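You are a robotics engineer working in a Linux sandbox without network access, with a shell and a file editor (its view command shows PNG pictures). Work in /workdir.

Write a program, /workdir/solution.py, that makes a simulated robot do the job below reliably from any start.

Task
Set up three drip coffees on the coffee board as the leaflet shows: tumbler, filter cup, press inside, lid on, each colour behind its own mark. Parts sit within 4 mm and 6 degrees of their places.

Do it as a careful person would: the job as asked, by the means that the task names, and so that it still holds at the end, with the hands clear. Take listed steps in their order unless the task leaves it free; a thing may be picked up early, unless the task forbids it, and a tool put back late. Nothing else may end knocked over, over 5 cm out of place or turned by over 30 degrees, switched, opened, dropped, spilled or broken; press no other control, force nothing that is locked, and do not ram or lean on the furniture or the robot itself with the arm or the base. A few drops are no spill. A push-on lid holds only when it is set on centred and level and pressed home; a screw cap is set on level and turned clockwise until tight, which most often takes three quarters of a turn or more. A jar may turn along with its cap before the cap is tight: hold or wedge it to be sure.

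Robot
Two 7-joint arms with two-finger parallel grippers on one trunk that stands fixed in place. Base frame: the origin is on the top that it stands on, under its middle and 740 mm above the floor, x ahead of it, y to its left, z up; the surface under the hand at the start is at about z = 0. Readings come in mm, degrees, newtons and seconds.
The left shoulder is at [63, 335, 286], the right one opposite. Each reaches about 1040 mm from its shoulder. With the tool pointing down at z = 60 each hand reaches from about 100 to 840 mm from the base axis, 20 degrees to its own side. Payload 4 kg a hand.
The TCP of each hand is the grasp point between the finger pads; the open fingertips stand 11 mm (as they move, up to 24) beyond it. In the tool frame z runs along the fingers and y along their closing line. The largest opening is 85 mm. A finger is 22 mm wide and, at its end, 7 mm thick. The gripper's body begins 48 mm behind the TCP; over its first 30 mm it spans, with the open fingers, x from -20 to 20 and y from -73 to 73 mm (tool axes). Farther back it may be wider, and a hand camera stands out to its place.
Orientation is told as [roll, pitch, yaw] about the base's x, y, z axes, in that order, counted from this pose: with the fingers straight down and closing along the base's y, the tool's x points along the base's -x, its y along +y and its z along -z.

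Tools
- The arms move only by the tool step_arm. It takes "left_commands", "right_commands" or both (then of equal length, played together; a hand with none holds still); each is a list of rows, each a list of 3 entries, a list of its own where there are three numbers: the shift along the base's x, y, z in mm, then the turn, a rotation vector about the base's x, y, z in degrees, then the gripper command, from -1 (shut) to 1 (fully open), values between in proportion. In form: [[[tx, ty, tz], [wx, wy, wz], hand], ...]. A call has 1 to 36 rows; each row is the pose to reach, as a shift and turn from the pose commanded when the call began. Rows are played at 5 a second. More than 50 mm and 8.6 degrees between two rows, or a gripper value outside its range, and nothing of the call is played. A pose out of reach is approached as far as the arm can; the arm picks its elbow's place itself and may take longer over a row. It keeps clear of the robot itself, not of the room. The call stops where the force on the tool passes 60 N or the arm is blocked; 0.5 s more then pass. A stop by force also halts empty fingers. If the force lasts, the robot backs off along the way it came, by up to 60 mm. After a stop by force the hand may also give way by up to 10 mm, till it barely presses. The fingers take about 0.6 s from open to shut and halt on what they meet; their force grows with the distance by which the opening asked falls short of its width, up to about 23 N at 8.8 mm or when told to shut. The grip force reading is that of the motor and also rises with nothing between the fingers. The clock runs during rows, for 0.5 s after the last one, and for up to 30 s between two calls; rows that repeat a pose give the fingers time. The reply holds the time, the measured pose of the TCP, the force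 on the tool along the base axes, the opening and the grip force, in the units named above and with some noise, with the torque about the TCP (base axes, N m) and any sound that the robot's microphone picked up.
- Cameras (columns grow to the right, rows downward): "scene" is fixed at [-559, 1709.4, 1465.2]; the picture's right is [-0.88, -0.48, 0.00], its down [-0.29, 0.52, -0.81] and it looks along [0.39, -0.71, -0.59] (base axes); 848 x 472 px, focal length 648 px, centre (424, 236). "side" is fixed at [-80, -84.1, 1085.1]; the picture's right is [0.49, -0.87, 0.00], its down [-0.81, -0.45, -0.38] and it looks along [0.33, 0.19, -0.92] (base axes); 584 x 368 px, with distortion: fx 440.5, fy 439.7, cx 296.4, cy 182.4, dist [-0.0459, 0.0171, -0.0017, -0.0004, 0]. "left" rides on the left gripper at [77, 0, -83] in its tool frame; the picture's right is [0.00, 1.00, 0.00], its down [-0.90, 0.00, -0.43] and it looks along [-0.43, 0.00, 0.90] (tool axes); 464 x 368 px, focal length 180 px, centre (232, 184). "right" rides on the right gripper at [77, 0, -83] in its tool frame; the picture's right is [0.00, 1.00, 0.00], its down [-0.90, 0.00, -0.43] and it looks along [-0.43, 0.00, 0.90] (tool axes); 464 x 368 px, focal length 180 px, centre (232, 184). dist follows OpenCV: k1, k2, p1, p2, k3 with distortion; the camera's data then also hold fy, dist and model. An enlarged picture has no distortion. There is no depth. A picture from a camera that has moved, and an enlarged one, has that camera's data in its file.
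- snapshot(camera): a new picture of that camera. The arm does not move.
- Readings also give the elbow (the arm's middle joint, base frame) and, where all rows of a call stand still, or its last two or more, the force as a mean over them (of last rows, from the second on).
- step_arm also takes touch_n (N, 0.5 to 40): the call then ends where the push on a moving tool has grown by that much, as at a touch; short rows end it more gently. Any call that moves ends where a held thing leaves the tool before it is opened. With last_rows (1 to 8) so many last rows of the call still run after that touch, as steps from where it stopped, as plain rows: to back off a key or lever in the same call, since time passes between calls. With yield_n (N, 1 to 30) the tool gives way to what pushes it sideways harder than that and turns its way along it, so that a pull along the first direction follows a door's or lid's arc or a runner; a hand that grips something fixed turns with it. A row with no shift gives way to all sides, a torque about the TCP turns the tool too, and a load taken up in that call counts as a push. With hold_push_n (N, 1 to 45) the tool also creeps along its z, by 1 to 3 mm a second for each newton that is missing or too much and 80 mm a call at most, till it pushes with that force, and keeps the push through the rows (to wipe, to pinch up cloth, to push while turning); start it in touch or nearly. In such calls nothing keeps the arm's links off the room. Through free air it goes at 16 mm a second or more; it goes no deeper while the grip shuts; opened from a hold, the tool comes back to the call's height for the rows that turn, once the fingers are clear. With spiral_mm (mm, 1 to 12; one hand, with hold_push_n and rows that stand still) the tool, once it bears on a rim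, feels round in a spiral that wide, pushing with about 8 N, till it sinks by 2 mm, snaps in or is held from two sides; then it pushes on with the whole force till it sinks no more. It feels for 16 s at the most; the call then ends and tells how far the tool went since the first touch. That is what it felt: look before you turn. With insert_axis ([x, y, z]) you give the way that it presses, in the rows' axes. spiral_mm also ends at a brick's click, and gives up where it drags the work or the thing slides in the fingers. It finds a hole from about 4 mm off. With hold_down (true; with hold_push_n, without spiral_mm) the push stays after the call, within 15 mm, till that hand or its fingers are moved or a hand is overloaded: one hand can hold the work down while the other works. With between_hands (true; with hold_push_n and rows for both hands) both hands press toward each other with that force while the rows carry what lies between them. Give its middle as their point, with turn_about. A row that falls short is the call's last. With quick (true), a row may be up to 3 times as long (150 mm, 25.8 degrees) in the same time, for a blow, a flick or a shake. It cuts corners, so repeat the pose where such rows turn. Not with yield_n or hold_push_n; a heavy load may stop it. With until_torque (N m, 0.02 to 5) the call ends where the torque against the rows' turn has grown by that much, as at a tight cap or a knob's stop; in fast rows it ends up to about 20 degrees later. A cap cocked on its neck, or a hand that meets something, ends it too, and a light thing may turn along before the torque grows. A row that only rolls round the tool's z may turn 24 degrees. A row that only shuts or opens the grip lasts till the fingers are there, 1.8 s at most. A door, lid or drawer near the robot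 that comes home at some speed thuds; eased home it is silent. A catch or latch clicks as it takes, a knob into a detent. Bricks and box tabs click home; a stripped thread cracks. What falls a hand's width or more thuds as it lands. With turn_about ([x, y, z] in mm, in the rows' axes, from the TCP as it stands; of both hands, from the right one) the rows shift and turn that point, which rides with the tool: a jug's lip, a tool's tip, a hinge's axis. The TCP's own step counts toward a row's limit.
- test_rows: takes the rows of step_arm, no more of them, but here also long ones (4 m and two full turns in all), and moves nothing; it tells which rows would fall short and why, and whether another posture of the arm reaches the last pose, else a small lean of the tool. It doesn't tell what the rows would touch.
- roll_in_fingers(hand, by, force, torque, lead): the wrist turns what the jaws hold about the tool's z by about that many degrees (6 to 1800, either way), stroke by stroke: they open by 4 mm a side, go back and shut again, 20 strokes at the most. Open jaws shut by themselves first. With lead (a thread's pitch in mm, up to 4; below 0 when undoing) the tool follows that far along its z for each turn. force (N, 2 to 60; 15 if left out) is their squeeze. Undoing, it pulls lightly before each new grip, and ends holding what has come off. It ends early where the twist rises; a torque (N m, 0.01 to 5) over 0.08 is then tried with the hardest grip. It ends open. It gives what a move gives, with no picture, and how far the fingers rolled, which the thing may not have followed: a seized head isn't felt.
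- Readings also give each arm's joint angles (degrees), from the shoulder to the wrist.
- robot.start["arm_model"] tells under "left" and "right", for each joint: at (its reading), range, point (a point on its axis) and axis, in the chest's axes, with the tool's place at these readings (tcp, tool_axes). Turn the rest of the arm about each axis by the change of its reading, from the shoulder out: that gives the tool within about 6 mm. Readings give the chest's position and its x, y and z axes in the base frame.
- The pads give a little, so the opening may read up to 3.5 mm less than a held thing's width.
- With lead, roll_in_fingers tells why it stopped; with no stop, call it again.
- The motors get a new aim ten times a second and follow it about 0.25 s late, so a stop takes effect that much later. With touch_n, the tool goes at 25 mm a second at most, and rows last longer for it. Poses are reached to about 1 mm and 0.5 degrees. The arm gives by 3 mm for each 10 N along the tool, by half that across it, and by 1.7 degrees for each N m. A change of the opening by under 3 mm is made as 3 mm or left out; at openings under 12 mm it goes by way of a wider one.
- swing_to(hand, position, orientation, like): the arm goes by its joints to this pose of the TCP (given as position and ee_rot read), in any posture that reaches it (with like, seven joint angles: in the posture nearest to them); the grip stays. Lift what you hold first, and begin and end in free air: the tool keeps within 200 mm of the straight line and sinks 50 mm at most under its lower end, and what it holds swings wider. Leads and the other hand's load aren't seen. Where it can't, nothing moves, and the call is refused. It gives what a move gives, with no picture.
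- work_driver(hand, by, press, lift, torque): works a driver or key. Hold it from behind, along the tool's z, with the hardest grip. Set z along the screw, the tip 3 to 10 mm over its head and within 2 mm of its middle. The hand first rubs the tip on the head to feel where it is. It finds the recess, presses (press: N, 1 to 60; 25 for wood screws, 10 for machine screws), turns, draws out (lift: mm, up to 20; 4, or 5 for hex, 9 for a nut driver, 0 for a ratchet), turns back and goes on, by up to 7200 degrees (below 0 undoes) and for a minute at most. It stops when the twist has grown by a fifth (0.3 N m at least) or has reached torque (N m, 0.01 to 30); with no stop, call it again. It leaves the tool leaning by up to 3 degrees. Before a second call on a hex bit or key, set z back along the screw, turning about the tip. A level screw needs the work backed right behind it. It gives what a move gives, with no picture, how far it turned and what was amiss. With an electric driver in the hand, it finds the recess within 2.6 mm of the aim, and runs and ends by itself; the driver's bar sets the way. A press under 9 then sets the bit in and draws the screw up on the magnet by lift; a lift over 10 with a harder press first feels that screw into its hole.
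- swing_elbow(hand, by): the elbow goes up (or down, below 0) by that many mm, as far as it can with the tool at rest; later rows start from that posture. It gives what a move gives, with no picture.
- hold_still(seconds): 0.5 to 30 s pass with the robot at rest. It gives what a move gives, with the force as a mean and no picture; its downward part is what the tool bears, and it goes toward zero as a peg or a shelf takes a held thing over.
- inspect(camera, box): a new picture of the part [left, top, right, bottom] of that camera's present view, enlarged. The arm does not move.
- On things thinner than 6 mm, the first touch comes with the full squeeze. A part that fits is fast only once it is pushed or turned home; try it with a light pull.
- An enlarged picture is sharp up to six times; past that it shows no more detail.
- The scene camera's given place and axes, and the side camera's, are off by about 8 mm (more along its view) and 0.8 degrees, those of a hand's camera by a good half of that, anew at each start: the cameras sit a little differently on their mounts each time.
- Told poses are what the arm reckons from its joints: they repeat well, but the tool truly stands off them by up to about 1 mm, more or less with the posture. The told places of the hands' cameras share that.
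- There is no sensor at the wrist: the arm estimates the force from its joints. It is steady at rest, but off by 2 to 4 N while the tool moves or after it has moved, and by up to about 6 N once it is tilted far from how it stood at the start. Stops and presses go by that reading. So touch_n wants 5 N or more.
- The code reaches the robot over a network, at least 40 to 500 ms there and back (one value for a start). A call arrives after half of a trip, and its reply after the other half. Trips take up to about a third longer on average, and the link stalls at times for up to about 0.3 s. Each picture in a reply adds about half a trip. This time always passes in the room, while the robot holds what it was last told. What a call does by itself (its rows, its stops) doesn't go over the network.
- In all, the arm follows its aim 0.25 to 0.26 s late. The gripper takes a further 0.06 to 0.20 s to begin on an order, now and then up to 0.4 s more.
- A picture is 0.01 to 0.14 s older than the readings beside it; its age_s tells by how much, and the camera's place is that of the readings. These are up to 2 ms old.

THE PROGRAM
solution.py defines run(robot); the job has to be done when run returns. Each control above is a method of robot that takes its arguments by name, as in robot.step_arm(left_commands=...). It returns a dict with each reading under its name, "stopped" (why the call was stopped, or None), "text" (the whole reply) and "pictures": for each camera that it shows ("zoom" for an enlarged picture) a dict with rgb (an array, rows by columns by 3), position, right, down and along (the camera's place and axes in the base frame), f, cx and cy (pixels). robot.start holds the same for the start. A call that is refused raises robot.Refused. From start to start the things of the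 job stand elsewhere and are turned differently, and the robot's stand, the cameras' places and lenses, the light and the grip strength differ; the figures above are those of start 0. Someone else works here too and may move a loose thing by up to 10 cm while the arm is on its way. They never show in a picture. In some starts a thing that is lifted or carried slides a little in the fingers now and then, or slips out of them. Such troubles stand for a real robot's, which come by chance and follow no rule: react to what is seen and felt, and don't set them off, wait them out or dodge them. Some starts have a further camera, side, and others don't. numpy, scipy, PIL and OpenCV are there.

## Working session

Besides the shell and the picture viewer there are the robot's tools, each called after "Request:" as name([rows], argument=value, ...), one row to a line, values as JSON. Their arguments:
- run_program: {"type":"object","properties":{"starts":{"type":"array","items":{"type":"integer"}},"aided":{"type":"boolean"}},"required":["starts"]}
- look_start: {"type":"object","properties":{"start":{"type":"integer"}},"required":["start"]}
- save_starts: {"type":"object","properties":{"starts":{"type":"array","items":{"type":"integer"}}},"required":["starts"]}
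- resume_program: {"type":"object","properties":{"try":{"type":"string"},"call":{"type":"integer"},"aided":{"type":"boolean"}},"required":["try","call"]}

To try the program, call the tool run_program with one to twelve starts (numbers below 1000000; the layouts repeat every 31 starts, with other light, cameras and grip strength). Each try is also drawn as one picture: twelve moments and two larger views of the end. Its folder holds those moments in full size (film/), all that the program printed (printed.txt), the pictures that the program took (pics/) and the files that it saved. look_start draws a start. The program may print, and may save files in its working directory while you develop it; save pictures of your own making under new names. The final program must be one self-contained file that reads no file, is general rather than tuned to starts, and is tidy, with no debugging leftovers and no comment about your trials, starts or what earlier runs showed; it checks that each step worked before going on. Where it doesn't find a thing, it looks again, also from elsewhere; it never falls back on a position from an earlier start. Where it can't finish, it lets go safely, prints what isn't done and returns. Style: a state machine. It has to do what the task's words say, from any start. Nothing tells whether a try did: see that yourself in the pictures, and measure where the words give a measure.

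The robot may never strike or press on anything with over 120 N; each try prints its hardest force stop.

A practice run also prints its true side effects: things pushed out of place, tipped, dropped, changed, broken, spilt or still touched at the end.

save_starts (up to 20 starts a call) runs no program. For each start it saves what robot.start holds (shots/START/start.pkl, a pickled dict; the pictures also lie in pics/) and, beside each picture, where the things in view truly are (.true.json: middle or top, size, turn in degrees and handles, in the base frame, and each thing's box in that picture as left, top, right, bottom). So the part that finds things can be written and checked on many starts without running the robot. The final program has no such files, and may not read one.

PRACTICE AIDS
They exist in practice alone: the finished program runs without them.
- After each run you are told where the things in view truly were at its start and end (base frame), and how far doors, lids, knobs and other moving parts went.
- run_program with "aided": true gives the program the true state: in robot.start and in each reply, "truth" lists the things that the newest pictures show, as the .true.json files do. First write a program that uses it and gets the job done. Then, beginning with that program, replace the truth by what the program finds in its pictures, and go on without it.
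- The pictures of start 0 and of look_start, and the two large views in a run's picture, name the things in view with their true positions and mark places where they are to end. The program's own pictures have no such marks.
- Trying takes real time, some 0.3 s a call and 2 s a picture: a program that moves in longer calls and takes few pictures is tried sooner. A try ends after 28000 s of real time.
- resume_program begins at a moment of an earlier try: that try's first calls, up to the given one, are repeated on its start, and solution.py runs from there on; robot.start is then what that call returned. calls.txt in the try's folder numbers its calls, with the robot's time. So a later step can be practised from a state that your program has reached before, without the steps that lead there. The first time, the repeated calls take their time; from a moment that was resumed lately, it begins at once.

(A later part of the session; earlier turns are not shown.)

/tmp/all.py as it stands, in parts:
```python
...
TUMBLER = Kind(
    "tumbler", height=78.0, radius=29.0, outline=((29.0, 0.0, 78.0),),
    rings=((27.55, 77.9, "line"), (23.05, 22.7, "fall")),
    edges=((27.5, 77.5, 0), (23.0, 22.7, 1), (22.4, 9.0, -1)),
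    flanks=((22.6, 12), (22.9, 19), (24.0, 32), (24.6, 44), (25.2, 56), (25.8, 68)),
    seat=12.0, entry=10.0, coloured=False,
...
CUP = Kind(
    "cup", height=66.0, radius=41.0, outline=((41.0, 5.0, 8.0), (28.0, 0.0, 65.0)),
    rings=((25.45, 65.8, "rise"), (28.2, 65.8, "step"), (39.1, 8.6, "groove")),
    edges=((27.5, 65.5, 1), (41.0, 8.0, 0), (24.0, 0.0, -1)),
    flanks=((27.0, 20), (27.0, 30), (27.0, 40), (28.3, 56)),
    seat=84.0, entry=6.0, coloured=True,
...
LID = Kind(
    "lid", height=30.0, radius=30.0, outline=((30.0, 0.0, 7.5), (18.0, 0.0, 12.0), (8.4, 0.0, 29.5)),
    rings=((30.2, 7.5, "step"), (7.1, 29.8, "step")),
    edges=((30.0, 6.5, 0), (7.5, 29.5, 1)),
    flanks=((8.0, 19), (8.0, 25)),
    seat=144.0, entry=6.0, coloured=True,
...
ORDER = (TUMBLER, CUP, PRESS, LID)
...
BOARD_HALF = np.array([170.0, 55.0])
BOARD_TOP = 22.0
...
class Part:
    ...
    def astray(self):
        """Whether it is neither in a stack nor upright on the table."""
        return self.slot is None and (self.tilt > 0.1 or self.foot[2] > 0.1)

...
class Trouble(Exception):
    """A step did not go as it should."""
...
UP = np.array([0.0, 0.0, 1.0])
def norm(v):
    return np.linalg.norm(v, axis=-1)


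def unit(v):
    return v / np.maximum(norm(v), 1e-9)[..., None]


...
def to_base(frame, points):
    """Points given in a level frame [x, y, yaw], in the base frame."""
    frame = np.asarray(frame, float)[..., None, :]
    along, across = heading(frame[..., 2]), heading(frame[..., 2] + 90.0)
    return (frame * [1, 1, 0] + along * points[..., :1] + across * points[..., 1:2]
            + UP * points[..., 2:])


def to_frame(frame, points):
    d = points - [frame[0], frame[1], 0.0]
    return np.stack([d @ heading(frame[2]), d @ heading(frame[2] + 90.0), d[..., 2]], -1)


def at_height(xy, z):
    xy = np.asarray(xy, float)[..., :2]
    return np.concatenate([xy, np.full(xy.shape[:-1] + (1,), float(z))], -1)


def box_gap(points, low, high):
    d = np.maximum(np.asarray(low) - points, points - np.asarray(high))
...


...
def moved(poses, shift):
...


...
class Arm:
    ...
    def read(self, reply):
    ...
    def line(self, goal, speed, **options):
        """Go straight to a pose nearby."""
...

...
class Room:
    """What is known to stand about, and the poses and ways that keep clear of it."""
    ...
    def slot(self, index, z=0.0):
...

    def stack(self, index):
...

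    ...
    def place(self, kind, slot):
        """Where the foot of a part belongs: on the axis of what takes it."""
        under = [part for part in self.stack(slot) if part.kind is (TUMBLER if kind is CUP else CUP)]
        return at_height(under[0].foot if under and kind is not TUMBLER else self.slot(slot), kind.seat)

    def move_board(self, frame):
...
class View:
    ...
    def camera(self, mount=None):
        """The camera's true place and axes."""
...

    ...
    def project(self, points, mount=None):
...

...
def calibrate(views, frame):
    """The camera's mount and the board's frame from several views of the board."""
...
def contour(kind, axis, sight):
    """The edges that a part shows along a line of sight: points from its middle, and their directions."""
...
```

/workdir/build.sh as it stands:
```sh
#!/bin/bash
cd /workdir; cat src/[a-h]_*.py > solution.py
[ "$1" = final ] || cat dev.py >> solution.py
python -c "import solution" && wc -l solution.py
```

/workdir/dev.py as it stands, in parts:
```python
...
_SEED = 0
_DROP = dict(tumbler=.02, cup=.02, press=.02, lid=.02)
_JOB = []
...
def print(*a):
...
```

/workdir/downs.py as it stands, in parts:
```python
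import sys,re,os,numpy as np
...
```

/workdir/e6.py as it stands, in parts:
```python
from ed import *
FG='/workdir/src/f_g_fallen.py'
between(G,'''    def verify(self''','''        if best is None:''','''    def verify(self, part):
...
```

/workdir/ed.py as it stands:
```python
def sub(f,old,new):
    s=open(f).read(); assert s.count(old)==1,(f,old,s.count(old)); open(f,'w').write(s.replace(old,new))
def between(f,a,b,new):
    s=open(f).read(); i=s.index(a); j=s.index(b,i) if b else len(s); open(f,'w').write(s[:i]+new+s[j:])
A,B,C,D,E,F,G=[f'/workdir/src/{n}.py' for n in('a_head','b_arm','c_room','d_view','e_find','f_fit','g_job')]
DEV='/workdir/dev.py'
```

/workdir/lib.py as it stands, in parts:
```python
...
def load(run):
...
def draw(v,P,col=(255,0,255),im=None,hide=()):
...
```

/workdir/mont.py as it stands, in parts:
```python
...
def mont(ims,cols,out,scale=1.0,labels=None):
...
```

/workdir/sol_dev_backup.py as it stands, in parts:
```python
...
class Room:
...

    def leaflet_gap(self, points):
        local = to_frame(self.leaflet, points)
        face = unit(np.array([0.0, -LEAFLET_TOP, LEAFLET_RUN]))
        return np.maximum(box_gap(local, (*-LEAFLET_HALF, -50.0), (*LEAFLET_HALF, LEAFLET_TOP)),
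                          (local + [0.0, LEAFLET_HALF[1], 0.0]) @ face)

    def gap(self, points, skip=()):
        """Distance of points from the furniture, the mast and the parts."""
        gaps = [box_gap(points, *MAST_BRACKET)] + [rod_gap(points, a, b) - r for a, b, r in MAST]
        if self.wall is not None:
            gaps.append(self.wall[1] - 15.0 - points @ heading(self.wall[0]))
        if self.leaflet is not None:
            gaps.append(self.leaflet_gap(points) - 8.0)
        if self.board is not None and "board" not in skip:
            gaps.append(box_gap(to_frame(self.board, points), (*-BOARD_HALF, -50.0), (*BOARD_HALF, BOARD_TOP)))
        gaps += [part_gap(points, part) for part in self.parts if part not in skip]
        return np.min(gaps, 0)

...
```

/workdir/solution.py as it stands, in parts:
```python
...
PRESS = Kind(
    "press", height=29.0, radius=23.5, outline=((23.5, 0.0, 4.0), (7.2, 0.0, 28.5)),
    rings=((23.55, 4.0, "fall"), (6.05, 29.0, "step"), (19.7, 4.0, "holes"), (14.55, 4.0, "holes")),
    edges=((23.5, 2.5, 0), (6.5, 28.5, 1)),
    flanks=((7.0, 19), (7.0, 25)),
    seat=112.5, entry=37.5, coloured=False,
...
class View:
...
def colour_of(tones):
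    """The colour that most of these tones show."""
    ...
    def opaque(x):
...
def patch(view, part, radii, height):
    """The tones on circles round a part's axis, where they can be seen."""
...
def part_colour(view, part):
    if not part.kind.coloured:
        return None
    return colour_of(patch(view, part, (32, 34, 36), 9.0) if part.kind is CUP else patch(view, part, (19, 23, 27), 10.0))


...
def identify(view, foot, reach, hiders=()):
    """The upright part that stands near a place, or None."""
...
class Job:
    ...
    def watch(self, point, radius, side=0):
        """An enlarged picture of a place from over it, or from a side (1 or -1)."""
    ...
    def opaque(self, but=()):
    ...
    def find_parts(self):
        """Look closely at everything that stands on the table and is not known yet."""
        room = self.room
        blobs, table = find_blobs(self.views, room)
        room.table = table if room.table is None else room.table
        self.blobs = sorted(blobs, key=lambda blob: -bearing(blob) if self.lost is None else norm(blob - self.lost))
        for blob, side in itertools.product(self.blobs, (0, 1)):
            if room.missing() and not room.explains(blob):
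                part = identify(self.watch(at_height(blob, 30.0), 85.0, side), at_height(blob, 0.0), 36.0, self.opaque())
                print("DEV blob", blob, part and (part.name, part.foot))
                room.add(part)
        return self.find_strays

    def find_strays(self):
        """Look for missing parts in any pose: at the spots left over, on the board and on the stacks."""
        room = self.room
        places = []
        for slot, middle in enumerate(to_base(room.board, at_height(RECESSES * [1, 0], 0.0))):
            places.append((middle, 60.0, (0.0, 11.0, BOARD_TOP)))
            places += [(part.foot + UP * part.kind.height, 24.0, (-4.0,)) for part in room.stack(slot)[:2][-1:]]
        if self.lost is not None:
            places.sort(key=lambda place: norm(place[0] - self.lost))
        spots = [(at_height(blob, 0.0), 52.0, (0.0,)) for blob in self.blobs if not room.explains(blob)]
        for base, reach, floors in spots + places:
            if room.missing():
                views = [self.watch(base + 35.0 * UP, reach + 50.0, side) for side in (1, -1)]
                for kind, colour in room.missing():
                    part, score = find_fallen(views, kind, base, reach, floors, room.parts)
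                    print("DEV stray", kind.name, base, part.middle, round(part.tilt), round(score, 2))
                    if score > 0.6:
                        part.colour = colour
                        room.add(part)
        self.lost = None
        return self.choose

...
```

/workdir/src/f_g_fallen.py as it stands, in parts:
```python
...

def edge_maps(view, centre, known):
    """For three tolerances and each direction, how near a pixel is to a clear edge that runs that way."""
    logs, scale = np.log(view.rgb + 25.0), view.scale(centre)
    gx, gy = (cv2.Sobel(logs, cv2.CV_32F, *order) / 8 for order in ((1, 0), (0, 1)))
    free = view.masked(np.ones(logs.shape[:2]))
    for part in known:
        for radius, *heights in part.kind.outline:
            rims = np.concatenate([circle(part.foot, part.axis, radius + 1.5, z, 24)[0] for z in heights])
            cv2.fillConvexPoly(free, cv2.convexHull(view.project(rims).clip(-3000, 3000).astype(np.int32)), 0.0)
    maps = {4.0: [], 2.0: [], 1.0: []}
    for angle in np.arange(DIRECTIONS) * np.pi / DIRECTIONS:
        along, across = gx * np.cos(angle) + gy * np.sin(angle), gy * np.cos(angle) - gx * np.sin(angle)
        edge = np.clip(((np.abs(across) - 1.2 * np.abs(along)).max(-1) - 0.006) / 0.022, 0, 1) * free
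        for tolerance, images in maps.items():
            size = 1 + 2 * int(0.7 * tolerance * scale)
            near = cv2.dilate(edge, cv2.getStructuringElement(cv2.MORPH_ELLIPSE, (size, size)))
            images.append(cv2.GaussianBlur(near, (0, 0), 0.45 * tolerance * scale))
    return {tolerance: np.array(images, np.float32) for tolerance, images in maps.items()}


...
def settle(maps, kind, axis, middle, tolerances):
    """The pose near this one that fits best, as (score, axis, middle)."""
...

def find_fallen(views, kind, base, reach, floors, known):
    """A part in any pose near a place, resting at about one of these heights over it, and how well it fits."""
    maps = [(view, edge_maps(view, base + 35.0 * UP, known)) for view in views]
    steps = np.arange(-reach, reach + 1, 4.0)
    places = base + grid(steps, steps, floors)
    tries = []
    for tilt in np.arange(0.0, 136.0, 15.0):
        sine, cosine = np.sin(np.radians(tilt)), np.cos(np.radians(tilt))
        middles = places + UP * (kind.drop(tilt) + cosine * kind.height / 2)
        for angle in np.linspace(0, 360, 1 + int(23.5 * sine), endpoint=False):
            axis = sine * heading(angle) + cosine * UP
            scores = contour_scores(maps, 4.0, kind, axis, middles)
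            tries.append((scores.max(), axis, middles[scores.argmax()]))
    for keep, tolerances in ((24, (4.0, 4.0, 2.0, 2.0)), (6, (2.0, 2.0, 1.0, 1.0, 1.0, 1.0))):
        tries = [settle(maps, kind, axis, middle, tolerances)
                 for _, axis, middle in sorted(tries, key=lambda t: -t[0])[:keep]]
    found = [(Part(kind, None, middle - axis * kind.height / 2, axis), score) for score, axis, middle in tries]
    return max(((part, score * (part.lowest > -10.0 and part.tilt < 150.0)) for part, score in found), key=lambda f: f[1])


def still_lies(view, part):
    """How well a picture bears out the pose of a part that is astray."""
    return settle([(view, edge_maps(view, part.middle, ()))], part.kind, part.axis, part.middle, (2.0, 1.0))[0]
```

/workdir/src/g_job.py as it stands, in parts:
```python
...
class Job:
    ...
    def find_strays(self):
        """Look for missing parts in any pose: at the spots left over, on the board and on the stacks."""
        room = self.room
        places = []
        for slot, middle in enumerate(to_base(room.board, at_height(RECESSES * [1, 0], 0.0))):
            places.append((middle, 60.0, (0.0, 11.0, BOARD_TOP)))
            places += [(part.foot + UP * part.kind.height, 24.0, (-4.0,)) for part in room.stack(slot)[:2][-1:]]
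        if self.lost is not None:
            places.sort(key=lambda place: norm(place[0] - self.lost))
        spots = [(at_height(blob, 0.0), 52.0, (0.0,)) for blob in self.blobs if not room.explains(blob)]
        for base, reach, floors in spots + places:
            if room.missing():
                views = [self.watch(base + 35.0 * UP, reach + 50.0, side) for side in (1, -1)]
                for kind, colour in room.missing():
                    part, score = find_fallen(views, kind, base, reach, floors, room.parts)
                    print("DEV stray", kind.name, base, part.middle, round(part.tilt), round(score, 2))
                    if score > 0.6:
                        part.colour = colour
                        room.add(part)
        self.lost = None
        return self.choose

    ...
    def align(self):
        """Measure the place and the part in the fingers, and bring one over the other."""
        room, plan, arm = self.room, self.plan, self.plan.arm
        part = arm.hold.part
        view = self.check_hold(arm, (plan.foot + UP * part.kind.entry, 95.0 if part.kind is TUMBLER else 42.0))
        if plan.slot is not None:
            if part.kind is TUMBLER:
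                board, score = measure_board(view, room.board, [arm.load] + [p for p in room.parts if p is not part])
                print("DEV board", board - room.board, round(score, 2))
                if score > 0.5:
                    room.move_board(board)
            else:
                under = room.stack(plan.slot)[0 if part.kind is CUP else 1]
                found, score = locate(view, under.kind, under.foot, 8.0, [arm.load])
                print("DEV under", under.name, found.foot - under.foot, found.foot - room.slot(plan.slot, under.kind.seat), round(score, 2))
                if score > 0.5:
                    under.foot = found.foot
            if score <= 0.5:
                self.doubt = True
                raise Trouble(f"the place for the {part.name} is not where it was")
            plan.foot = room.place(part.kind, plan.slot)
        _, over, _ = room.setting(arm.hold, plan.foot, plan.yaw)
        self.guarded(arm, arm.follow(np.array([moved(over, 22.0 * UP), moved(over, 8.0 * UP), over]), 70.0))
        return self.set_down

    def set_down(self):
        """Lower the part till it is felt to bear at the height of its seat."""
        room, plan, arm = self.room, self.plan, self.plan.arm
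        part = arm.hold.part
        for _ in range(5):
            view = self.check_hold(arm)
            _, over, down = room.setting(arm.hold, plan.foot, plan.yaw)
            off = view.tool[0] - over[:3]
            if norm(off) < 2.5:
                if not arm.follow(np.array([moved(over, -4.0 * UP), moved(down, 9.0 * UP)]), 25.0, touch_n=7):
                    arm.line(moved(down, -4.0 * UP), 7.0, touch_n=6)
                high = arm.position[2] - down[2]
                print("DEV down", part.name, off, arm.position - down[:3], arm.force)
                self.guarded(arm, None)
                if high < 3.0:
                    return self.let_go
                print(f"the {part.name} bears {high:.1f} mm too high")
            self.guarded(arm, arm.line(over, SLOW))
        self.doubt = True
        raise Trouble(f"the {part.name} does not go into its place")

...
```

```bash
cd /workdir && python - <<'EOF'
from ed import *
FG='/workdir/src/f_g_fallen.py'
sub(C,'''        """Where the foot of a part belongs: on the axis of what takes it."""
        under = [part for part in self.stack(slot) if part.kind is (TUMBLER if kind is CUP else CUP)]
        return at_height(under[0].foot if under and kind is not TUMBLER else self.slot(slot), kind.seat)
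''','''        """Where the foot of a part belongs: on what takes it, and a little inwards if that is off the recess."""
        under = [part for part in self.stack(slot) if part.kind is (TUMBLER if kind is CUP else CUP)]
        off = at_height(under[0].foot - self.slot(slot), 0.0) if under and kind is not TUMBLER else np.zeros(3)
        return self.slot(slot, kind.seat) + off - unit(off) * np.clip((norm(off) - 1.0) / 2, 0.0, 0.7)
''')
sub(G,'''                    arm.line(moved(down, -4.0 * UP), 7.0, touch_n=6)
''','''                    drift = at_height(arm.position - down[:3], 0.0)
                    arm.line(moved(down, -0.7 * drift - 4.0 * UP), 7.0, touch_n=6)
''')
sub(G,'''        self.doubt = True
        raise Trouble(f"the {part.name} does not go into its place")''','''        self.doubt = True
        self.setbacks += 3
        raise Trouble(f"the {part.name} does not go into its place")''')
sub(FG,'''def edge_maps(view, centre, known):
    """For three tolerances and each direction, how near a pixel is to a clear edge that runs that way."""''','''def edge_maps(view, centre, board, known):
    """For three tolerances and each direction, how near a pixel is to a clear edge that runs that way.

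    The edges of the board and of the known parts are left out.
    """''')
sub(FG,'''    for part in known:
''','''    for z in (0.0, BOARD_TOP):
        corners = view.project(to_base(board, at_height(BOARD_HALF * [[1, 1], [1, -1], [-1, -1], [-1, 1]], z)))
        cv2.polylines(free, [corners.clip(-9000, 9000).astype(np.int32)], True, 0.0, 5 + int(2.0 * scale))
    for part in known:
''')
sub(FG,'def find_fallen(views, kind, base, reach, floors, known):','def find_fallen(views, kind, base, reach, floors, room):')
sub(FG,'edge_maps(view, base + 35.0 * UP, known))','edge_maps(view, base + 35.0 * UP, room.board, room.parts))')
sub(FG,'''def still_lies(view, part):
    """How well a picture bears out the pose of a part that is astray."""
    return settle([(view, edge_maps(view, part.middle, ()))], part.kind, part.axis, part.middle, (2.0, 1.0))[0]''','''def still_lies(view, part, board):
    """How well a picture bears out the pose of a part that is astray."""
    return settle([(view, edge_maps(view, part.middle, board, ()))], part.kind, part.axis, part.middle, (2.0, 1.0))[0]''')
sub(G,'find_fallen(views, kind, base, reach, floors, room.parts)','find_fallen(views, kind, base, reach, floors, room)')
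sub(G,'still_lies(view, part)','still_lies(view, part, self.room.board)')
EOF
cat > straytest.py <<'EOF'
from lib import *
import re
for run in sys.argv[1:]:
    arms,V,L=load(run); txt=open(f'runs/{run}/dev.txt').read()
    b=[np.array(x.split(),float) for x in re.findall(r'DEV calibrate.*?\] \[([-\d. ]+)\]',txt)][-1]
    room=Room(arms); room.board=b
    for m in re.finditer(r'\[(\d+) [\d.]+\] DEV stray (\w+) \[([-\d. ]+)\] \[([-\d. ]+)\] (\d+) ([\d.]+)',txt):
        c=int(m[1]); kind=next(k for k in ORDER if k.name==m[2]); base=np.array(m[3].split(),float)
        if float(m[6])<0.5: continue
        vs=[v for v in V if v.log['call']<=c][-2:]
        for v in vs: v.mount=v.log['mounts'][v.arm.name]
        for a in arms: a.wood=np.zeros(3)
        room.parts=[]
        for t in {(t['name'],tuple(t['centre'])):t for v in vs for t in v.log['truth']}.values():
            k=next((k for k in ORDER if k.name in t['name']),None)
            if k and t['tilt']<3: room.parts.append(Part(k,None,np.array(t['centre'],float)-UP*k.height/2))
        onb=abs(to_frame(b,base)[1])<1 and base[2]<1
        reach,floors=(60.,(0.,11.,22.)) if onb else (24.,(-4.,)) if base[2]>1 else (52.,(0.,))
        p,s=find_fallen(vs,kind,base,reach,floors,room)
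        tr=[(t['centre'],t['tilt']) for v in vs for t in v.log['truth'] if kind.name in t['name'] and t['tilt']>3][:1]
        print(run,c,kind.name,'was',m[4],m[6],'now',p.middle,round(p.tilt),round(s,2),tr)
EOF
grep -l "DEV stray" runs/01[3-8]*/dev.txt; python straytest.py $(grep -l "DEV stray" runs/01[6-8]*/dev.txt | cut -d/ -f2)
```

```text
runs/013_start27/dev.txt
runs/013_start28/dev.txt
runs/016_start25/dev.txt
runs/016_start29/dev.txt
runs/016_start30/dev.txt
runs/018_start102/dev.txt
runs/018_start103/dev.txt
runs/018_start104/dev.txt
runs/018_start105/dev.txt
016_start25 295 cup was 501.4 175.2  34.  0.7 now [501.4 175.   33. ] 103 0.72 [([501.0, 175.0, 34.0], 101)]
016_start25 488 cup was 502.6 175.8  33.2 0.76 now [502.6 175.8  33.2] 101 0.76 [([501.0, 175.0, 34.0], 101)]
016_start29 187 tumbler was 435.6 355.   27.  0.87 now [435.6 355.   27. ] 85 0.87 [([434.0, 354.0, 27.0], 87)]
016_start29 343 cup was  237.  -114.7   39.3 0.5 now [ 233.2 -116.5   36.2] 112 0.47 [([230.0, -180.0, 33.0], 180)]
016_start29 359 cup was 350.9 -18.1  44.3 0.5 now [291.1 -13.3  51.8] 83 0.35 [([230.0, -180.0, 33.0], 180)]
016_start30 301 cup was  436.2 -251.    34.1 0.93 now [ 493.2 -193.    52.5] 68 0.39 []
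018_start102 171 tumbler was 188.2 310.8  29.1 0.85 now [188.2 310.8  29.1] 87 0.85 [([188.0, 312.0, 27.0], 87)]
018_start102 319 cup was 352.8 346.8  35.3 0.86 now [352.8 346.8  35.3] 103 0.86 [([354.0, 345.0, 35.0], 102)]
018_start103 166 tumbler was 245.8 176.1  61.2 0.94 now [287.4 149.7  36.2] 10 0.44 []
018_start104 405 cup was  238.4 -123.8   43.7 0.85 now [ 238.4 -123.2   43.7] 26 0.68 [([238.0, -123.0, 42.0], 26)]
018_start104 405 lid was  302. -151.   18. 0.57 now [ 219.4 -131.2   30.2] 117 0.66 []
018_start104 415 lid was 339.3 155.8  22.  0.69 now [342.9 160.   19. ] 98 0.68 []
018_start105 165 tumbler was 232.3 213.8  62.2 0.94 now [180.9 180.6  37.2] 13 0.47 []
018_start105 373 press was 409.9  90.8 150.  0.51 now [412.9  95.6 157. ] 99 0.39 [([377.0, 121.0, 133.0], 100)]
018_start105 388 press was 436.5  99.6  14.  0.72 now [337.9 184.4  24.5] 77 0.53 [([377.0, 121.0, 133.0], 100)]
018_start105 1030 press was 443.9 130.   25.  0.73 now [339.1 181.6  26.5] 77 0.53 [([382.0, 120.0, 126.0], 124)]
018_start105 1085 press was 340.9 184.   28.5 0.66 now [442.3 112.   19. ] 102 0.58 [([382.0, 120.0, 126.0], 124)]
018_start105 1136 press was 442.3 116.   12.5 0.75 now [445.1 114.8  12.5] 102 0.6 [([382.0, 120.0, 126.0], 124)]
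018_start105 1193 press was 435.1  95.6  15.  0.71 now [440.5 104.6  17. ] 100 0.55 [([382.0, 120.0, 126.0], 124)]
```

```bash
cd /workdir && cat > /tmp/t.py <<'EOF'
import sys; sys.path.insert(0,'/workdir')
from lib import *
ims=[]
for run,c,b,kind,base in (('018_start104',415,[177.3,163,177.7],LID,[282.9,158.4,0]),):
    arms,V,L=load(run); room=Room(arms); room.board=np.array(b)
    vs=[v for v in V if v.log['call']<=c][-2:]
    for v in vs: v.mount=v.log['mounts'][v.arm.name]
    for t in {(t['name'],tuple(t['centre'])):t for v in vs for t in v.log['truth']}.values():
        k=next((k for k in ORDER if k.name in t['name']),None)
        if k and t['tilt']<3: room.parts.append(Part(k,None,np.array(t['centre'],float)-UP*k.height/2))
    base=np.array(base,float)
    p,s=find_fallen(vs,kind,base,60.,(0.,11.,22.),room); print(p.middle,p.tilt,s,p.lowest)
    for v in vs:
        P,_=contour(kind,p.axis,unit(v.camera()[0]-p.middle)); ims.append(draw(v,P+p.middle))
        m=edge_maps(v,base+35*UP,room.board,room.parts)[1.0].max(0); ims.append(cv2.cvtColor((m*255).astype('u1'),cv2.COLOR_GRAY2BGR))
mont(ims,2,'/workdir/v/a.png',1.2)
EOF
python /tmp/t.py
```

```text
[342.9 160.   19. ] 98.47040561597487 0.6783686 -9.531391294104452
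```

View /workdir/v/a.png

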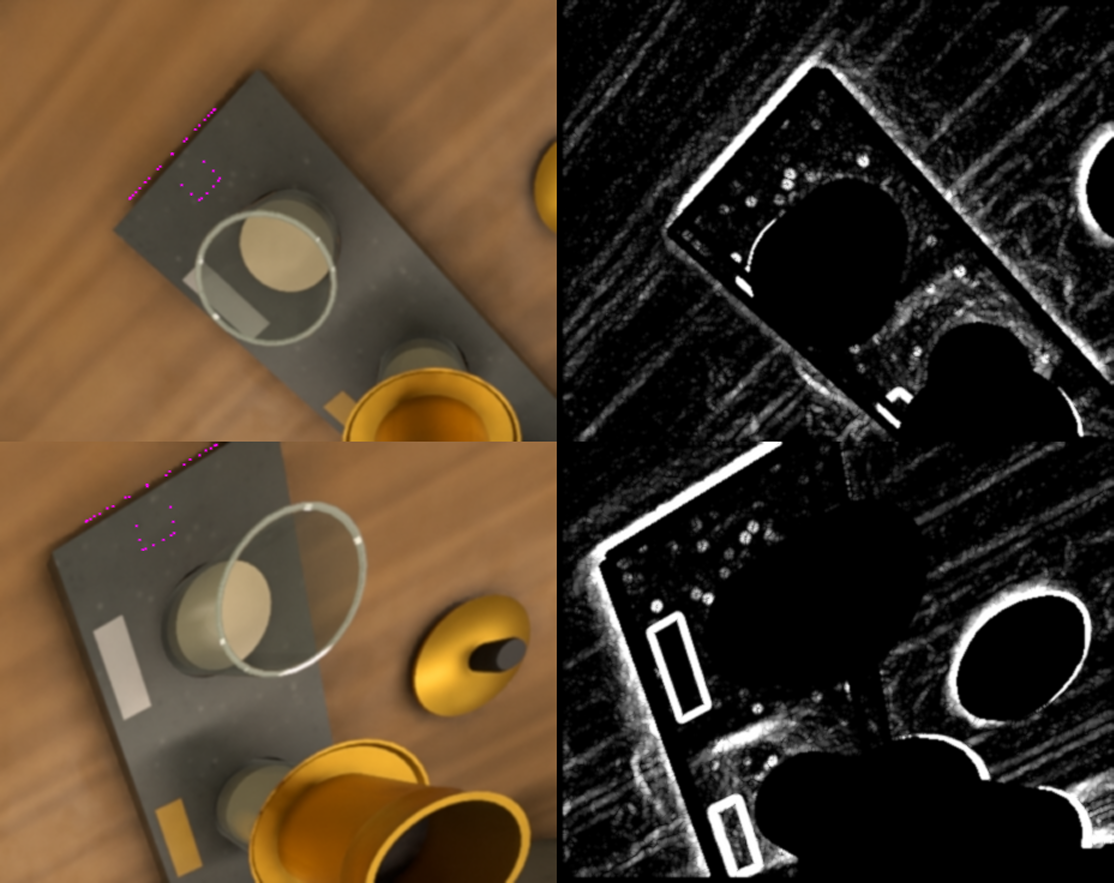

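```bash
cd /workdir && python - <<'EOF'
from ed import *
FG='/workdir/src/f_g_fallen.py'
sub(FG,'''    return max(((part, score * (part.lowest > -10.0 and part.tilt < 150.0)) for part, score in found), key=lambda f: f[1])
''','''    return max(((part, score * (part.lowest > -10.0 and part.tilt < 150.0 and room.board_gap(part.middle) > 4.0))
                for part, score in found), key=lambda f: f[1])
''')
sub(C,'''            gaps.append(box_gap(to_frame(self.board, points), (*-BOARD_HALF, -50.0), (*BOARD_HALF, BOARD_TOP)))
''','''            gaps.append(self.board_gap(points))
''')
sub(C,'''    def leaflet_gap(self, points):''','''    def board_gap(self, points):
        return box_gap(to_frame(self.board, points), (*-BOARD_HALF, -50.0), (*BOARD_HALF, BOARD_TOP))

    def leaflet_gap(self, points):''')
sub(DEV,"_DROP = dict(tumbler=.02, cup=.02, press=.02, lid=.02)","_DROP = {}")
EOF
python straytest.py 018_start104 018_start105; ./build.sh; awk 'length>120{print FILENAME": "FNR": "length}' src/*.py
```

```text
018_start104 405 cup was  238.4 -123.8   43.7 0.85 now [ 238.4 -123.2   43.7] 26 0.68 [([238.0, -123.0, 42.0], 26)]
018_start104 405 lid was  302. -151.   18. 0.57 now [ 219.4 -131.2   30.2] 117 0.66 []
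018_start104 415 lid was 339.3 155.8  22.  0.69 now [340.9 154.8  31. ] 100 0.61 []
018_start105 165 tumbler was 232.3 213.8  62.2 0.94 now [180.9 180.6  37.2] 13 0.47 []
018_start105 373 press was 409.9  90.8 150.  0.51 now [412.9  95.6 157. ] 99 0.39 [([377.0, 121.0, 133.0], 100)]
018_start105 388 press was 436.5  99.6  14.  0.72 now [337.3 177.   31.5] 79 0.5 [([377.0, 121.0, 133.0], 100)]
018_start105 1030 press was 443.9 130.   25.  0.73 now [339.1 181.6  26.5] 77 0.53 [([382.0, 120.0, 126.0], 124)]
018_start105 1085 press was 340.9 184.   28.5 0.66 now [340.1 174.8  42.5] 79 0.53 [([382.0, 120.0, 126.0], 124)]
018_start105 1136 press was 442.3 116.   12.5 0.75 now [445.3 114.4  11. ] 101 0.0 [([382.0, 120.0, 126.0], 124)]
018_start105 1193 press was 435.1  95.6  15.  0.71 now [441.7 102.6   9. ] 102 0.0 [([382.0, 120.0, 126.0], 124)]
1956 solution.py
src/f_fit.py: 172: 121
src/g_job.py: 93: 122
src/g_job.py: 215: 121
src/g_job.py: 331: 128
src/g_job.py: 379: 140
```

```bash
cd /workdir && python - <<'EOF'
from ed import *
FG='/workdir/src/f_g_fallen.py'
sub(G,'''                    if score > 0.6:
                        part.colour = colour''','''                    if score > (0.72 if kind in (PRESS, LID) else 0.6):
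                        part.colour = colour''')
sub(G,'''                part = identify(self.watch(at_height(blob, 30.0), 85.0, side), at_height(blob, 0.0), 36.0, self.opaque())
''','''                view = self.watch(at_height(blob, 30.0), 85.0, side)
                part = identify(view, at_height(blob, 0.0), 36.0, self.opaque())
''')
sub(F,'''    return colour_of(patch(view, part, (32, 34, 36), 9.0) if part.kind is CUP else patch(view, part, (19, 23, 27), 10.0))
''','''    radii, height = ((32, 34, 36), 9.0) if part.kind is CUP else ((19, 23, 27), 10.0)
    return colour_of(patch(view, part, radii, height))
''')
EOF
./build.sh; grep -n "_DROP =" solution.py
```

```text
1958 solution.py
1883:_DROP = {}
```

Request:
run_program(starts=[106,107,108,109], aided=true)

```text
start 106: the program ran to its end; ended at 714 s after 393 calls; force stops 0; side effects: none; picture: runs/019_start106/film.png
truly, at the start (base frame, mm): coffee board middle [214.0, -90.0, 11.0], turned -87.0 degrees; milk tumbler middle [330.0, 38.0, 39.0], turned 4.0 degrees; filter cup middle [483.0, -387.0, 33.0], turned -101.0 degrees; filter press middle [202.0, 134.0, 15.0], turned 156.0 degrees; filter lid middle [139.0, -492.0, 15.0], turned -82.0 degrees; milk tumbler middle [359.0, 252.0, 39.0], turned -110.0 degrees; filter cup middle [439.0, -526.0, 33.0], turned -76.0 degrees; filter press middle [206.0, 272.0, 15.0], turned -90.0 degrees; filter lid middle [181.0, -340.0, 15.0], turned -79.0 degrees; milk tumbler middle [439.0, 350.0, 39.0], turned -70.0 degrees; filter cup middle [357.0, -284.0, 33.0], turned -84.0 degrees; filter press middle [262.0, 358.0, 15.0], turned -79.0 degrees; filter lid middle [384.0, -411.0, 15.0], turned -89.0 degrees; leaflet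 middle [528.0, 1.0, 133.0], turned -87.0 degrees
truly, at the end (base frame, mm): coffee board middle [214.0, -90.0, 11.0], turned -87.0 degrees; milk tumbler middle [229.0, -194.0, 51.0], turned -11.0 degrees; filter cup middle [216.0, 16.0, 117.0], turned -25.0 degrees; filter press middle [229.0, -194.0, 127.0], turned 157.0 degrees; filter lid middle [215.0, 15.0, 159.0], turned 98.0 degrees; milk tumbler middle [222.0, -90.0, 51.0], turned -170.0 degrees; filter cup middle [222.0, -89.0, 117.0], turned -16.0 degrees; filter press middle [222.0, -89.0, 127.0], turned -120.0 degrees; filter lid middle [222.0, -89.0, 159.0], turned -19.0 degrees; milk tumbler middle [216.0, 15.0, 51.0], turned -145.0 degrees; filter cup middle [229.0, -193.0, 117.0], turned -38.0 degrees; filter press middle [216.0, 16.0, 127.0], turned -154.0 degrees; filter lid middle [229.0, -194.0, 159.0], turned -14.0 degrees
[393 713.9] three drip coffees are set up
[393 713.9] dev: calls 393 pictures 95 robot time 713.9 cpu 55

start 107: the program ran to its end; ended at 786 s after 409 calls; force stops 0; side effects: none; picture: runs/019_start107/film.png
truly, at the start (base frame, mm): coffee board middle [256.0, 5.0, 11.0], turned 18.0 degrees; milk tumbler middle [274.0, 189.0, 39.0], turned -115.0 degrees; filter cup middle [508.0, -270.0, 33.0], turned -92.0 degrees; filter press middle [157.0, 259.0, 15.0], turned -83.0 degrees; filter lid middle [155.0, -414.0, 15.0], turned -73.0 degrees; milk tumbler middle [375.0, 323.0, 39.0], turned -104.0 degrees; filter cup middle [374.0, -316.0, 33.0], turned -102.0 degrees; filter press middle [203.0, 358.0, 15.0], turned -116.0 degrees; filter lid middle [162.0, -211.0, 15.0], turned -61.0 degrees; milk tumbler middle [484.0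, 377.0, 39.0], turned -92.0 degrees; filter cup middle [395.0, -185.0, 33.0], turned -90.0 degrees; filter press middle [200.0, 495.0, 15.0], turned -108.0 degrees; filter lid middle [159.0, -320.0, 15.0], turned -95.0 degrees; leaflet middle [593.0, 15.0, 133.0], turned -83.0 degrees
truly, at the end (base frame, mm): coffee board middle [256.0, 5.0, 11.0], turned 18.0 degrees; milk tumbler middle [153.0, -19.0, 51.0], turned -144.0 degrees; filter cup middle [154.0, -19.0, 117.0], turned 73.0 degrees; filter press middle [353.0, 44.0, 127.0], turned -128.0 degrees; filter lid middle [153.0, -19.0, 159.0], turned 77.0 degrees; milk tumbler middle [253.0, 12.0, 51.0], turned -153.0 degrees; filter cup middle [253.0, 13.0, 117.0], turned -43.0 degrees; filter press middle [154.0, -18.0, 127.0], turned -146.0 degrees; filter lid middle [254.0, 14.0, 159.0], turned -77.0 degrees; milk tumbler middle [353.0, 44.0, 51.0], turned 148.0 degrees; filter cup middle [353.0, 45.0, 117.0], turned -59.0 degrees; filter press middle [253.0, 13.0, 127.0], turned 131.0 degrees; filter lid middle [353.0, 46.0, 159.0], turned 8.0 degrees
[134 254.2] the tumbler is not where it was
[409 785.9] three drip coffees are set up
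[409 785.9] dev: calls 409 pictures 100 robot time 785.9 cpu 51

start 108: the program ran to its end; ended at 730 s after 397 calls; force stops 0; side effects: none; picture: runs/019_start108/film.png
truly, at the start (base frame, mm): coffee board middle [246.0, -3.0, 11.0], turned 165.0 degrees; milk tumbler middle [446.0, 149.0, 39.0], turned -82.0 degrees; filter cup middle [441.0, -371.0, 33.0], turned -99.0 degrees; filter press middle [285.0, 210.0, 15.0], turned 17.0 degrees; filter lid middle [222.0, -455.0, 15.0], turned -107.0 degrees; milk tumbler middle [381.0, 272.0, 39.0], turned -36.0 degrees; filter cup middle [381.0, -524.0, 33.0], turned -102.0 degrees; filter press middle [147.0, 267.0, 15.0], turned -170.0 degrees; filter lid middle [188.0, -160.0, 15.0], turned -55.0 degrees; milk tumbler middle [481.0, 290.0, 39.0], turned -118.0 degrees; filter cup middle [389.0, -226.0, 33.0], turned -131.0 degrees; filter press middle [221.0, 382.0, 15.0], turned -98.0 degrees; filter lid middle [266.0, -273.0, 15.0], turned -50.0 degrees; leaflet middle [605.0, -30.0, 133.0], turned -92.0 degrees
truly, at the end (base frame, mm): coffee board middle [246.0, -3.0, 11.0], turned 165.0 degrees; milk tumbler middle [142.0, 16.0, 51.0], turned 158.0 degrees; filter cup middle [346.0, -37.0, 117.0], turned -39.0 degrees; filter press middle [346.0, -36.0, 127.0], turned 2.0 degrees; filter lid middle [347.0, -38.0, 159.0], turned 13.0 degrees; milk tumbler middle [244.0, -11.0, 51.0], turned -171.0 degrees; filter cup middle [245.0, -11.0, 117.0], turned -27.0 degrees; filter press middle [244.0, -11.0, 127.0], turned 146.0 degrees; filter lid middle [245.0, -10.0, 159.0], turned -11.0 degrees; milk tumbler middle [345.0, -37.0, 51.0], turned 92.0 degrees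; filter cup middle [143.0, 16.0, 117.0], turned -9.0 degrees; filter press middle [144.0, 15.0, 127.0], turned -111.0 degrees; filter lid middle [144.0, 16.0, 159.0], turned -5.0 degrees
[256 477.4] approach: no way to the press
[300 562.5] the gold lid is not where it was
[397 730.0] three drip coffees are set up
[397 730.0] dev: calls 397 pictures 96 robot time 730.0 cpu 51

start 109: the program ran to its end; ended at 711 s after 391 calls; force stops 0; side effects: none; picture: runs/019_start109/film.png
truly, at the start (base frame, mm): coffee board middle [243.0, 19.0, 11.0], turned -170.0 degrees; milk tumbler middle [384.0, 181.0, 39.0], turned -52.0 degrees; filter cup middle [442.0, -304.0, 33.0], turned -105.0 degrees; filter press middle [289.0, 253.0, 15.0], turned -89.0 degrees; filter lid middle [158.0, -323.0, 15.0], turned 93.0 degrees; milk tumbler middle [381.0, 305.0, 39.0], turned -119.0 degrees; filter cup middle [349.0, -453.0, 33.0], turned -93.0 degrees; filter press middle [167.0, 265.0, 15.0], turned -90.0 degrees; filter lid middle [202.0, -158.0, 15.0], turned -89.0 degrees; milk tumbler middle [373.0, 458.0, 39.0], turned -123.0 degrees; filter cup middle [424.0, -171.0, 33.0], turned -83.0 degrees; filter press middle [289.0, 430.0, 15.0], turned -111.0 degrees; filter lid middle [288.0, -337.0, 15.0], turned -62.0 degrees; leaflet middle [586.0, 127.0, 133.0], turned -85.0 degrees
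truly, at the end (base frame, mm): coffee board middle [243.0, 19.0, 11.0], turned -170.0 degrees; milk tumbler middle [142.0, -8.0, 51.0], turned 173.0 degrees; filter cup middle [350.0, 28.0, 117.0], turned -46.0 degrees; filter press middle [145.0, -7.0, 127.0], turned -132.0 degrees; filter lid middle [350.0, 28.0, 159.0], turned -162.0 degrees; milk tumbler middle [246.0, 10.0, 51.0], turned 106.0 degrees; filter cup middle [247.0, 10.0, 117.0], turned 11.0 degrees; filter press middle [348.0, 27.0, 127.0], turned -119.0 degrees; filter lid middle [247.0, 8.0, 159.0], turned -103.0 degrees; milk tumbler middle [349.0, 29.0, 51.0], turned 87.0 degrees; filter cup middle [143.0, -8.0, 117.0], turned 24.0 degrees; filter press middle [248.0, 11.0, 127.0], turned 143.0 degrees; filter lid middle [144.0, -8.0, 159.0], turned 28.0 degrees
[391 711.4] three drip coffees are set up
[391 711.4] dev: calls 391 pictures 96 robot time 711.4 cpu 47
```

```bash
cd /workdir && python downs.py runs/019*; python finalerr.py runs/019*; grep -n -B6 -A8 "no way to the press" runs/019_start108/dev.txt | cut -c1-220; grep -n -B3 -A6 "is not where" runs/019_start108/dev.txt runs/019_start107/dev.txt | cut -c1-200
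```

```text
left tumbler 12 r, over rad/tan, down rad/tan [403.92   0.01   0.17   0.26  -0.21] [60.43  0.42  0.43  0.38  0.27]
left press 6 r, over rad/tan, down rad/tan [414.91   0.14   0.07  -0.13   0.17] [74.43  0.21  0.39  0.41  0.34]
left lid 1 r, over rad/tan, down rad/tan [390.36   0.1    0.4    0.35  -0.19] [0. 0. 0. 0. 0.]
right cup 12 r, over rad/tan, down rad/tan [369.3    0.    -0.05   0.34   0.07] [67.88  0.38  0.32  0.27  0.26]
right press 5 r, over rad/tan, down rad/tan [361.76  -0.13   0.06   0.32   0.04] [57.2   0.23  0.41  0.29  0.27]
right lid 11 r, over rad/tan, down rad/tan [373.62   0.12   0.04  -0.14  -0.14] [71.77  0.49  0.24  0.24  0.23]
019_start106 worst ('cup', 2) 2.1 tilt 0 
019_start107 worst ('press', 0) 1.9 tilt 0 
019_start108 worst ('press', 2) 2.1 tilt 0 
019_start109 worst ('lid', 1) 4.1 tilt 0 [array([ 1.6, -1.1]), array([ 2.6, -1.1]), array([ 3.6, -0.1]), array([ 2.6, -3.1])]
tumbler slot rms 1.11 [1.3 1.3 1.6 2. ]
cup slot rms 1.57 [2.1 2.2 2.6 2.8] | parent rms 1.04 [1.  1.  1.  1.4]
press slot rms 2.08 [2.1 2.4 3.6 4. ] | parent rms 1.26 [1.4 1.4 2.2 2.2]
lid slot rms 2.03 [1.7 2.6 3.1 4.1] | parent rms 1.15 [1.4 1.4 1.4 2. ]
65-[245 453.6] DEV hold press [ 0.3  0.1 -0.2] 0.0 0.93
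66-[245 453.6] DEV under silver cup [1.7 2.  0. ] [0.9 1.3 0. ] 0.93
67-[247 456.4] DEV hold press [-0.2 -0.   0.1] 0.0 0.79
68-[249 463.0]    . stop 249 463.0 stopped in row 12 (left hand): the force on the tool changed by as much as was asked; the commanded pose now l [347.9, -38.6, 155.3] [145.5, -564.2, 360.1] []
69-[249 463.0] DEV down press [ 0.   0.  -0.1] [ 0.4 -0.4 -0.5] [-0.5  0.4  1.2]
70-[252 467.1] DEV seat press [ 0.7  0.3 -0.1] 0.1 0.94
71:[256 477.4] approach: no way to the press
72-[263 492.0] DEV take press right [146.3 267.5   0. ] [-0.4  0.3  0. ] 0.99 [-0.2  0.   0.2]
73-[264 494.3] DEV grip press 14.4 [ 0.9 -1.3  2.3]
74-[269 502.7] DEV hold press [-0.  -1.  -0.7] 0.0 0.9
75-[269 502.7] DEV under gold cup [1.5 0.6 0. ] [ 2.3 -1.2  0. ] 0.78
76-[271 505.6] DEV hold press [ 0.2 -0.1 -0.1] 0.0 0.85
77-[273 512.0]    . stop 273 512.0 stopped in row 12 (right hand): the force on the tool changed by as much as was asked; the commanded pose now  [185.1, 545.4, 359.8] [244.9, -14.1, 155.7] []
78-[273 512.0] DEV down press [-0.  -0.4  0. ] [-0.1 -0.2  0.5] [ 1.7 -1.3  2.2]
79-[276 516.1] DEV seat press [-0.7  0.1 -0.4] 0.9 0.77
runs/019_start108/dev.txt-85-[293 551.5]    . stop 293 551.5 stopped in row 11 (right hand): the force on the tool changed by as much as was asked; the commanded pose now  [185.1, 545.4, 359.8] [142.4
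runs/019_start108/dev.txt-86-[293 551.5] DEV down press [-0.5  0.1  1. ] [-0.1  0.5  0.6] [-0.5 -0.1  1.1]
runs/019_start108/dev.txt-87-[296 555.5] DEV seat press [ 1.6 -2.  -0.9] 0.2 0.94
runs/019_start108/dev.txt:88:[300 562.5] the gold lid is not where it was
runs/019_start108/dev.txt-89-[310 576.5] DEV blob [ 125. -110.   12.] ('gold lid', array([121.9, -99.1,   0. ]))
runs/019_start108/dev.txt-90-[321 602.2] DEV take gold lid left [120.9 -97.4   0. ] [0. 0. 0.] 1.0 [-0.   0.3  0.9]
runs/019_start108/dev.txt-91-[322 604.0] DEV grip gold lid 16.8 [-1.9 -1.5  0.5]
runs/019_start108/dev.txt-92-[327 611.7] DEV hold gold lid [-0.1  0.3 -0.1] -0.0 0.91
runs/019_start108/dev.txt-93-[327 611.7] DEV under gold cup [-0.5  1.1  0. ] [ 1.8 -0.1  0. ] 0.9
runs/019_start108/dev.txt-94-[329 614.5] DEV hold gold lid [ 0.1 -0.  -0.1] 0.0 0.9
--
runs/019_start107/dev.txt-20-[126 241.1]    . stop 126 241.1 stopped in row 11 (left hand): the force on the tool changed by as much as was asked; the commanded pose now l [153.1, -19.4, 73.6] [145.5,
runs/019_start107/dev.txt-21-[126 241.1] DEV down tumbler [-0.6  0.1 -0.3] [-0.   0.3 -0.4] [-0.2  0.8  1. ]
runs/019_start107/dev.txt-22-[129 245.5] DEV seat tumbler [-0.4 -0.3  0.3] 0.1 0.93
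runs/019_start107/dev.txt:23:[134 254.2] the tumbler is not where it was
runs/019_start107/dev.txt-24-[142 266.2] DEV blob [430. 285.  12.] ('tumbler', array([427.7, 287.3,   0. ]))
runs/019_start107/dev.txt-25-[148 279.3] DEV take tumbler left [427.9 287.    0. ] [-0.2  0.1  0. ] 0.77 [-0.5  0.8  0.8]
runs/019_start107/dev.txt-26-[149 281.9] DEV grip tumbler 57.2 [-0.1 -0.1  2.8]
runs/019_start107/dev.txt-27-[153 289.8] DEV hold tumbler [-0.2 -0.  -0.1] -0.1 0.67
runs/019_start107/dev.txt-28-[153 289.8] DEV board [0.  0.3 0.1] 0.97
runs/019_start107/dev.txt-29-[155 293.3] DEV hold tumbler [ 0.1  0.1 -0.1] 0.0 0.84
```

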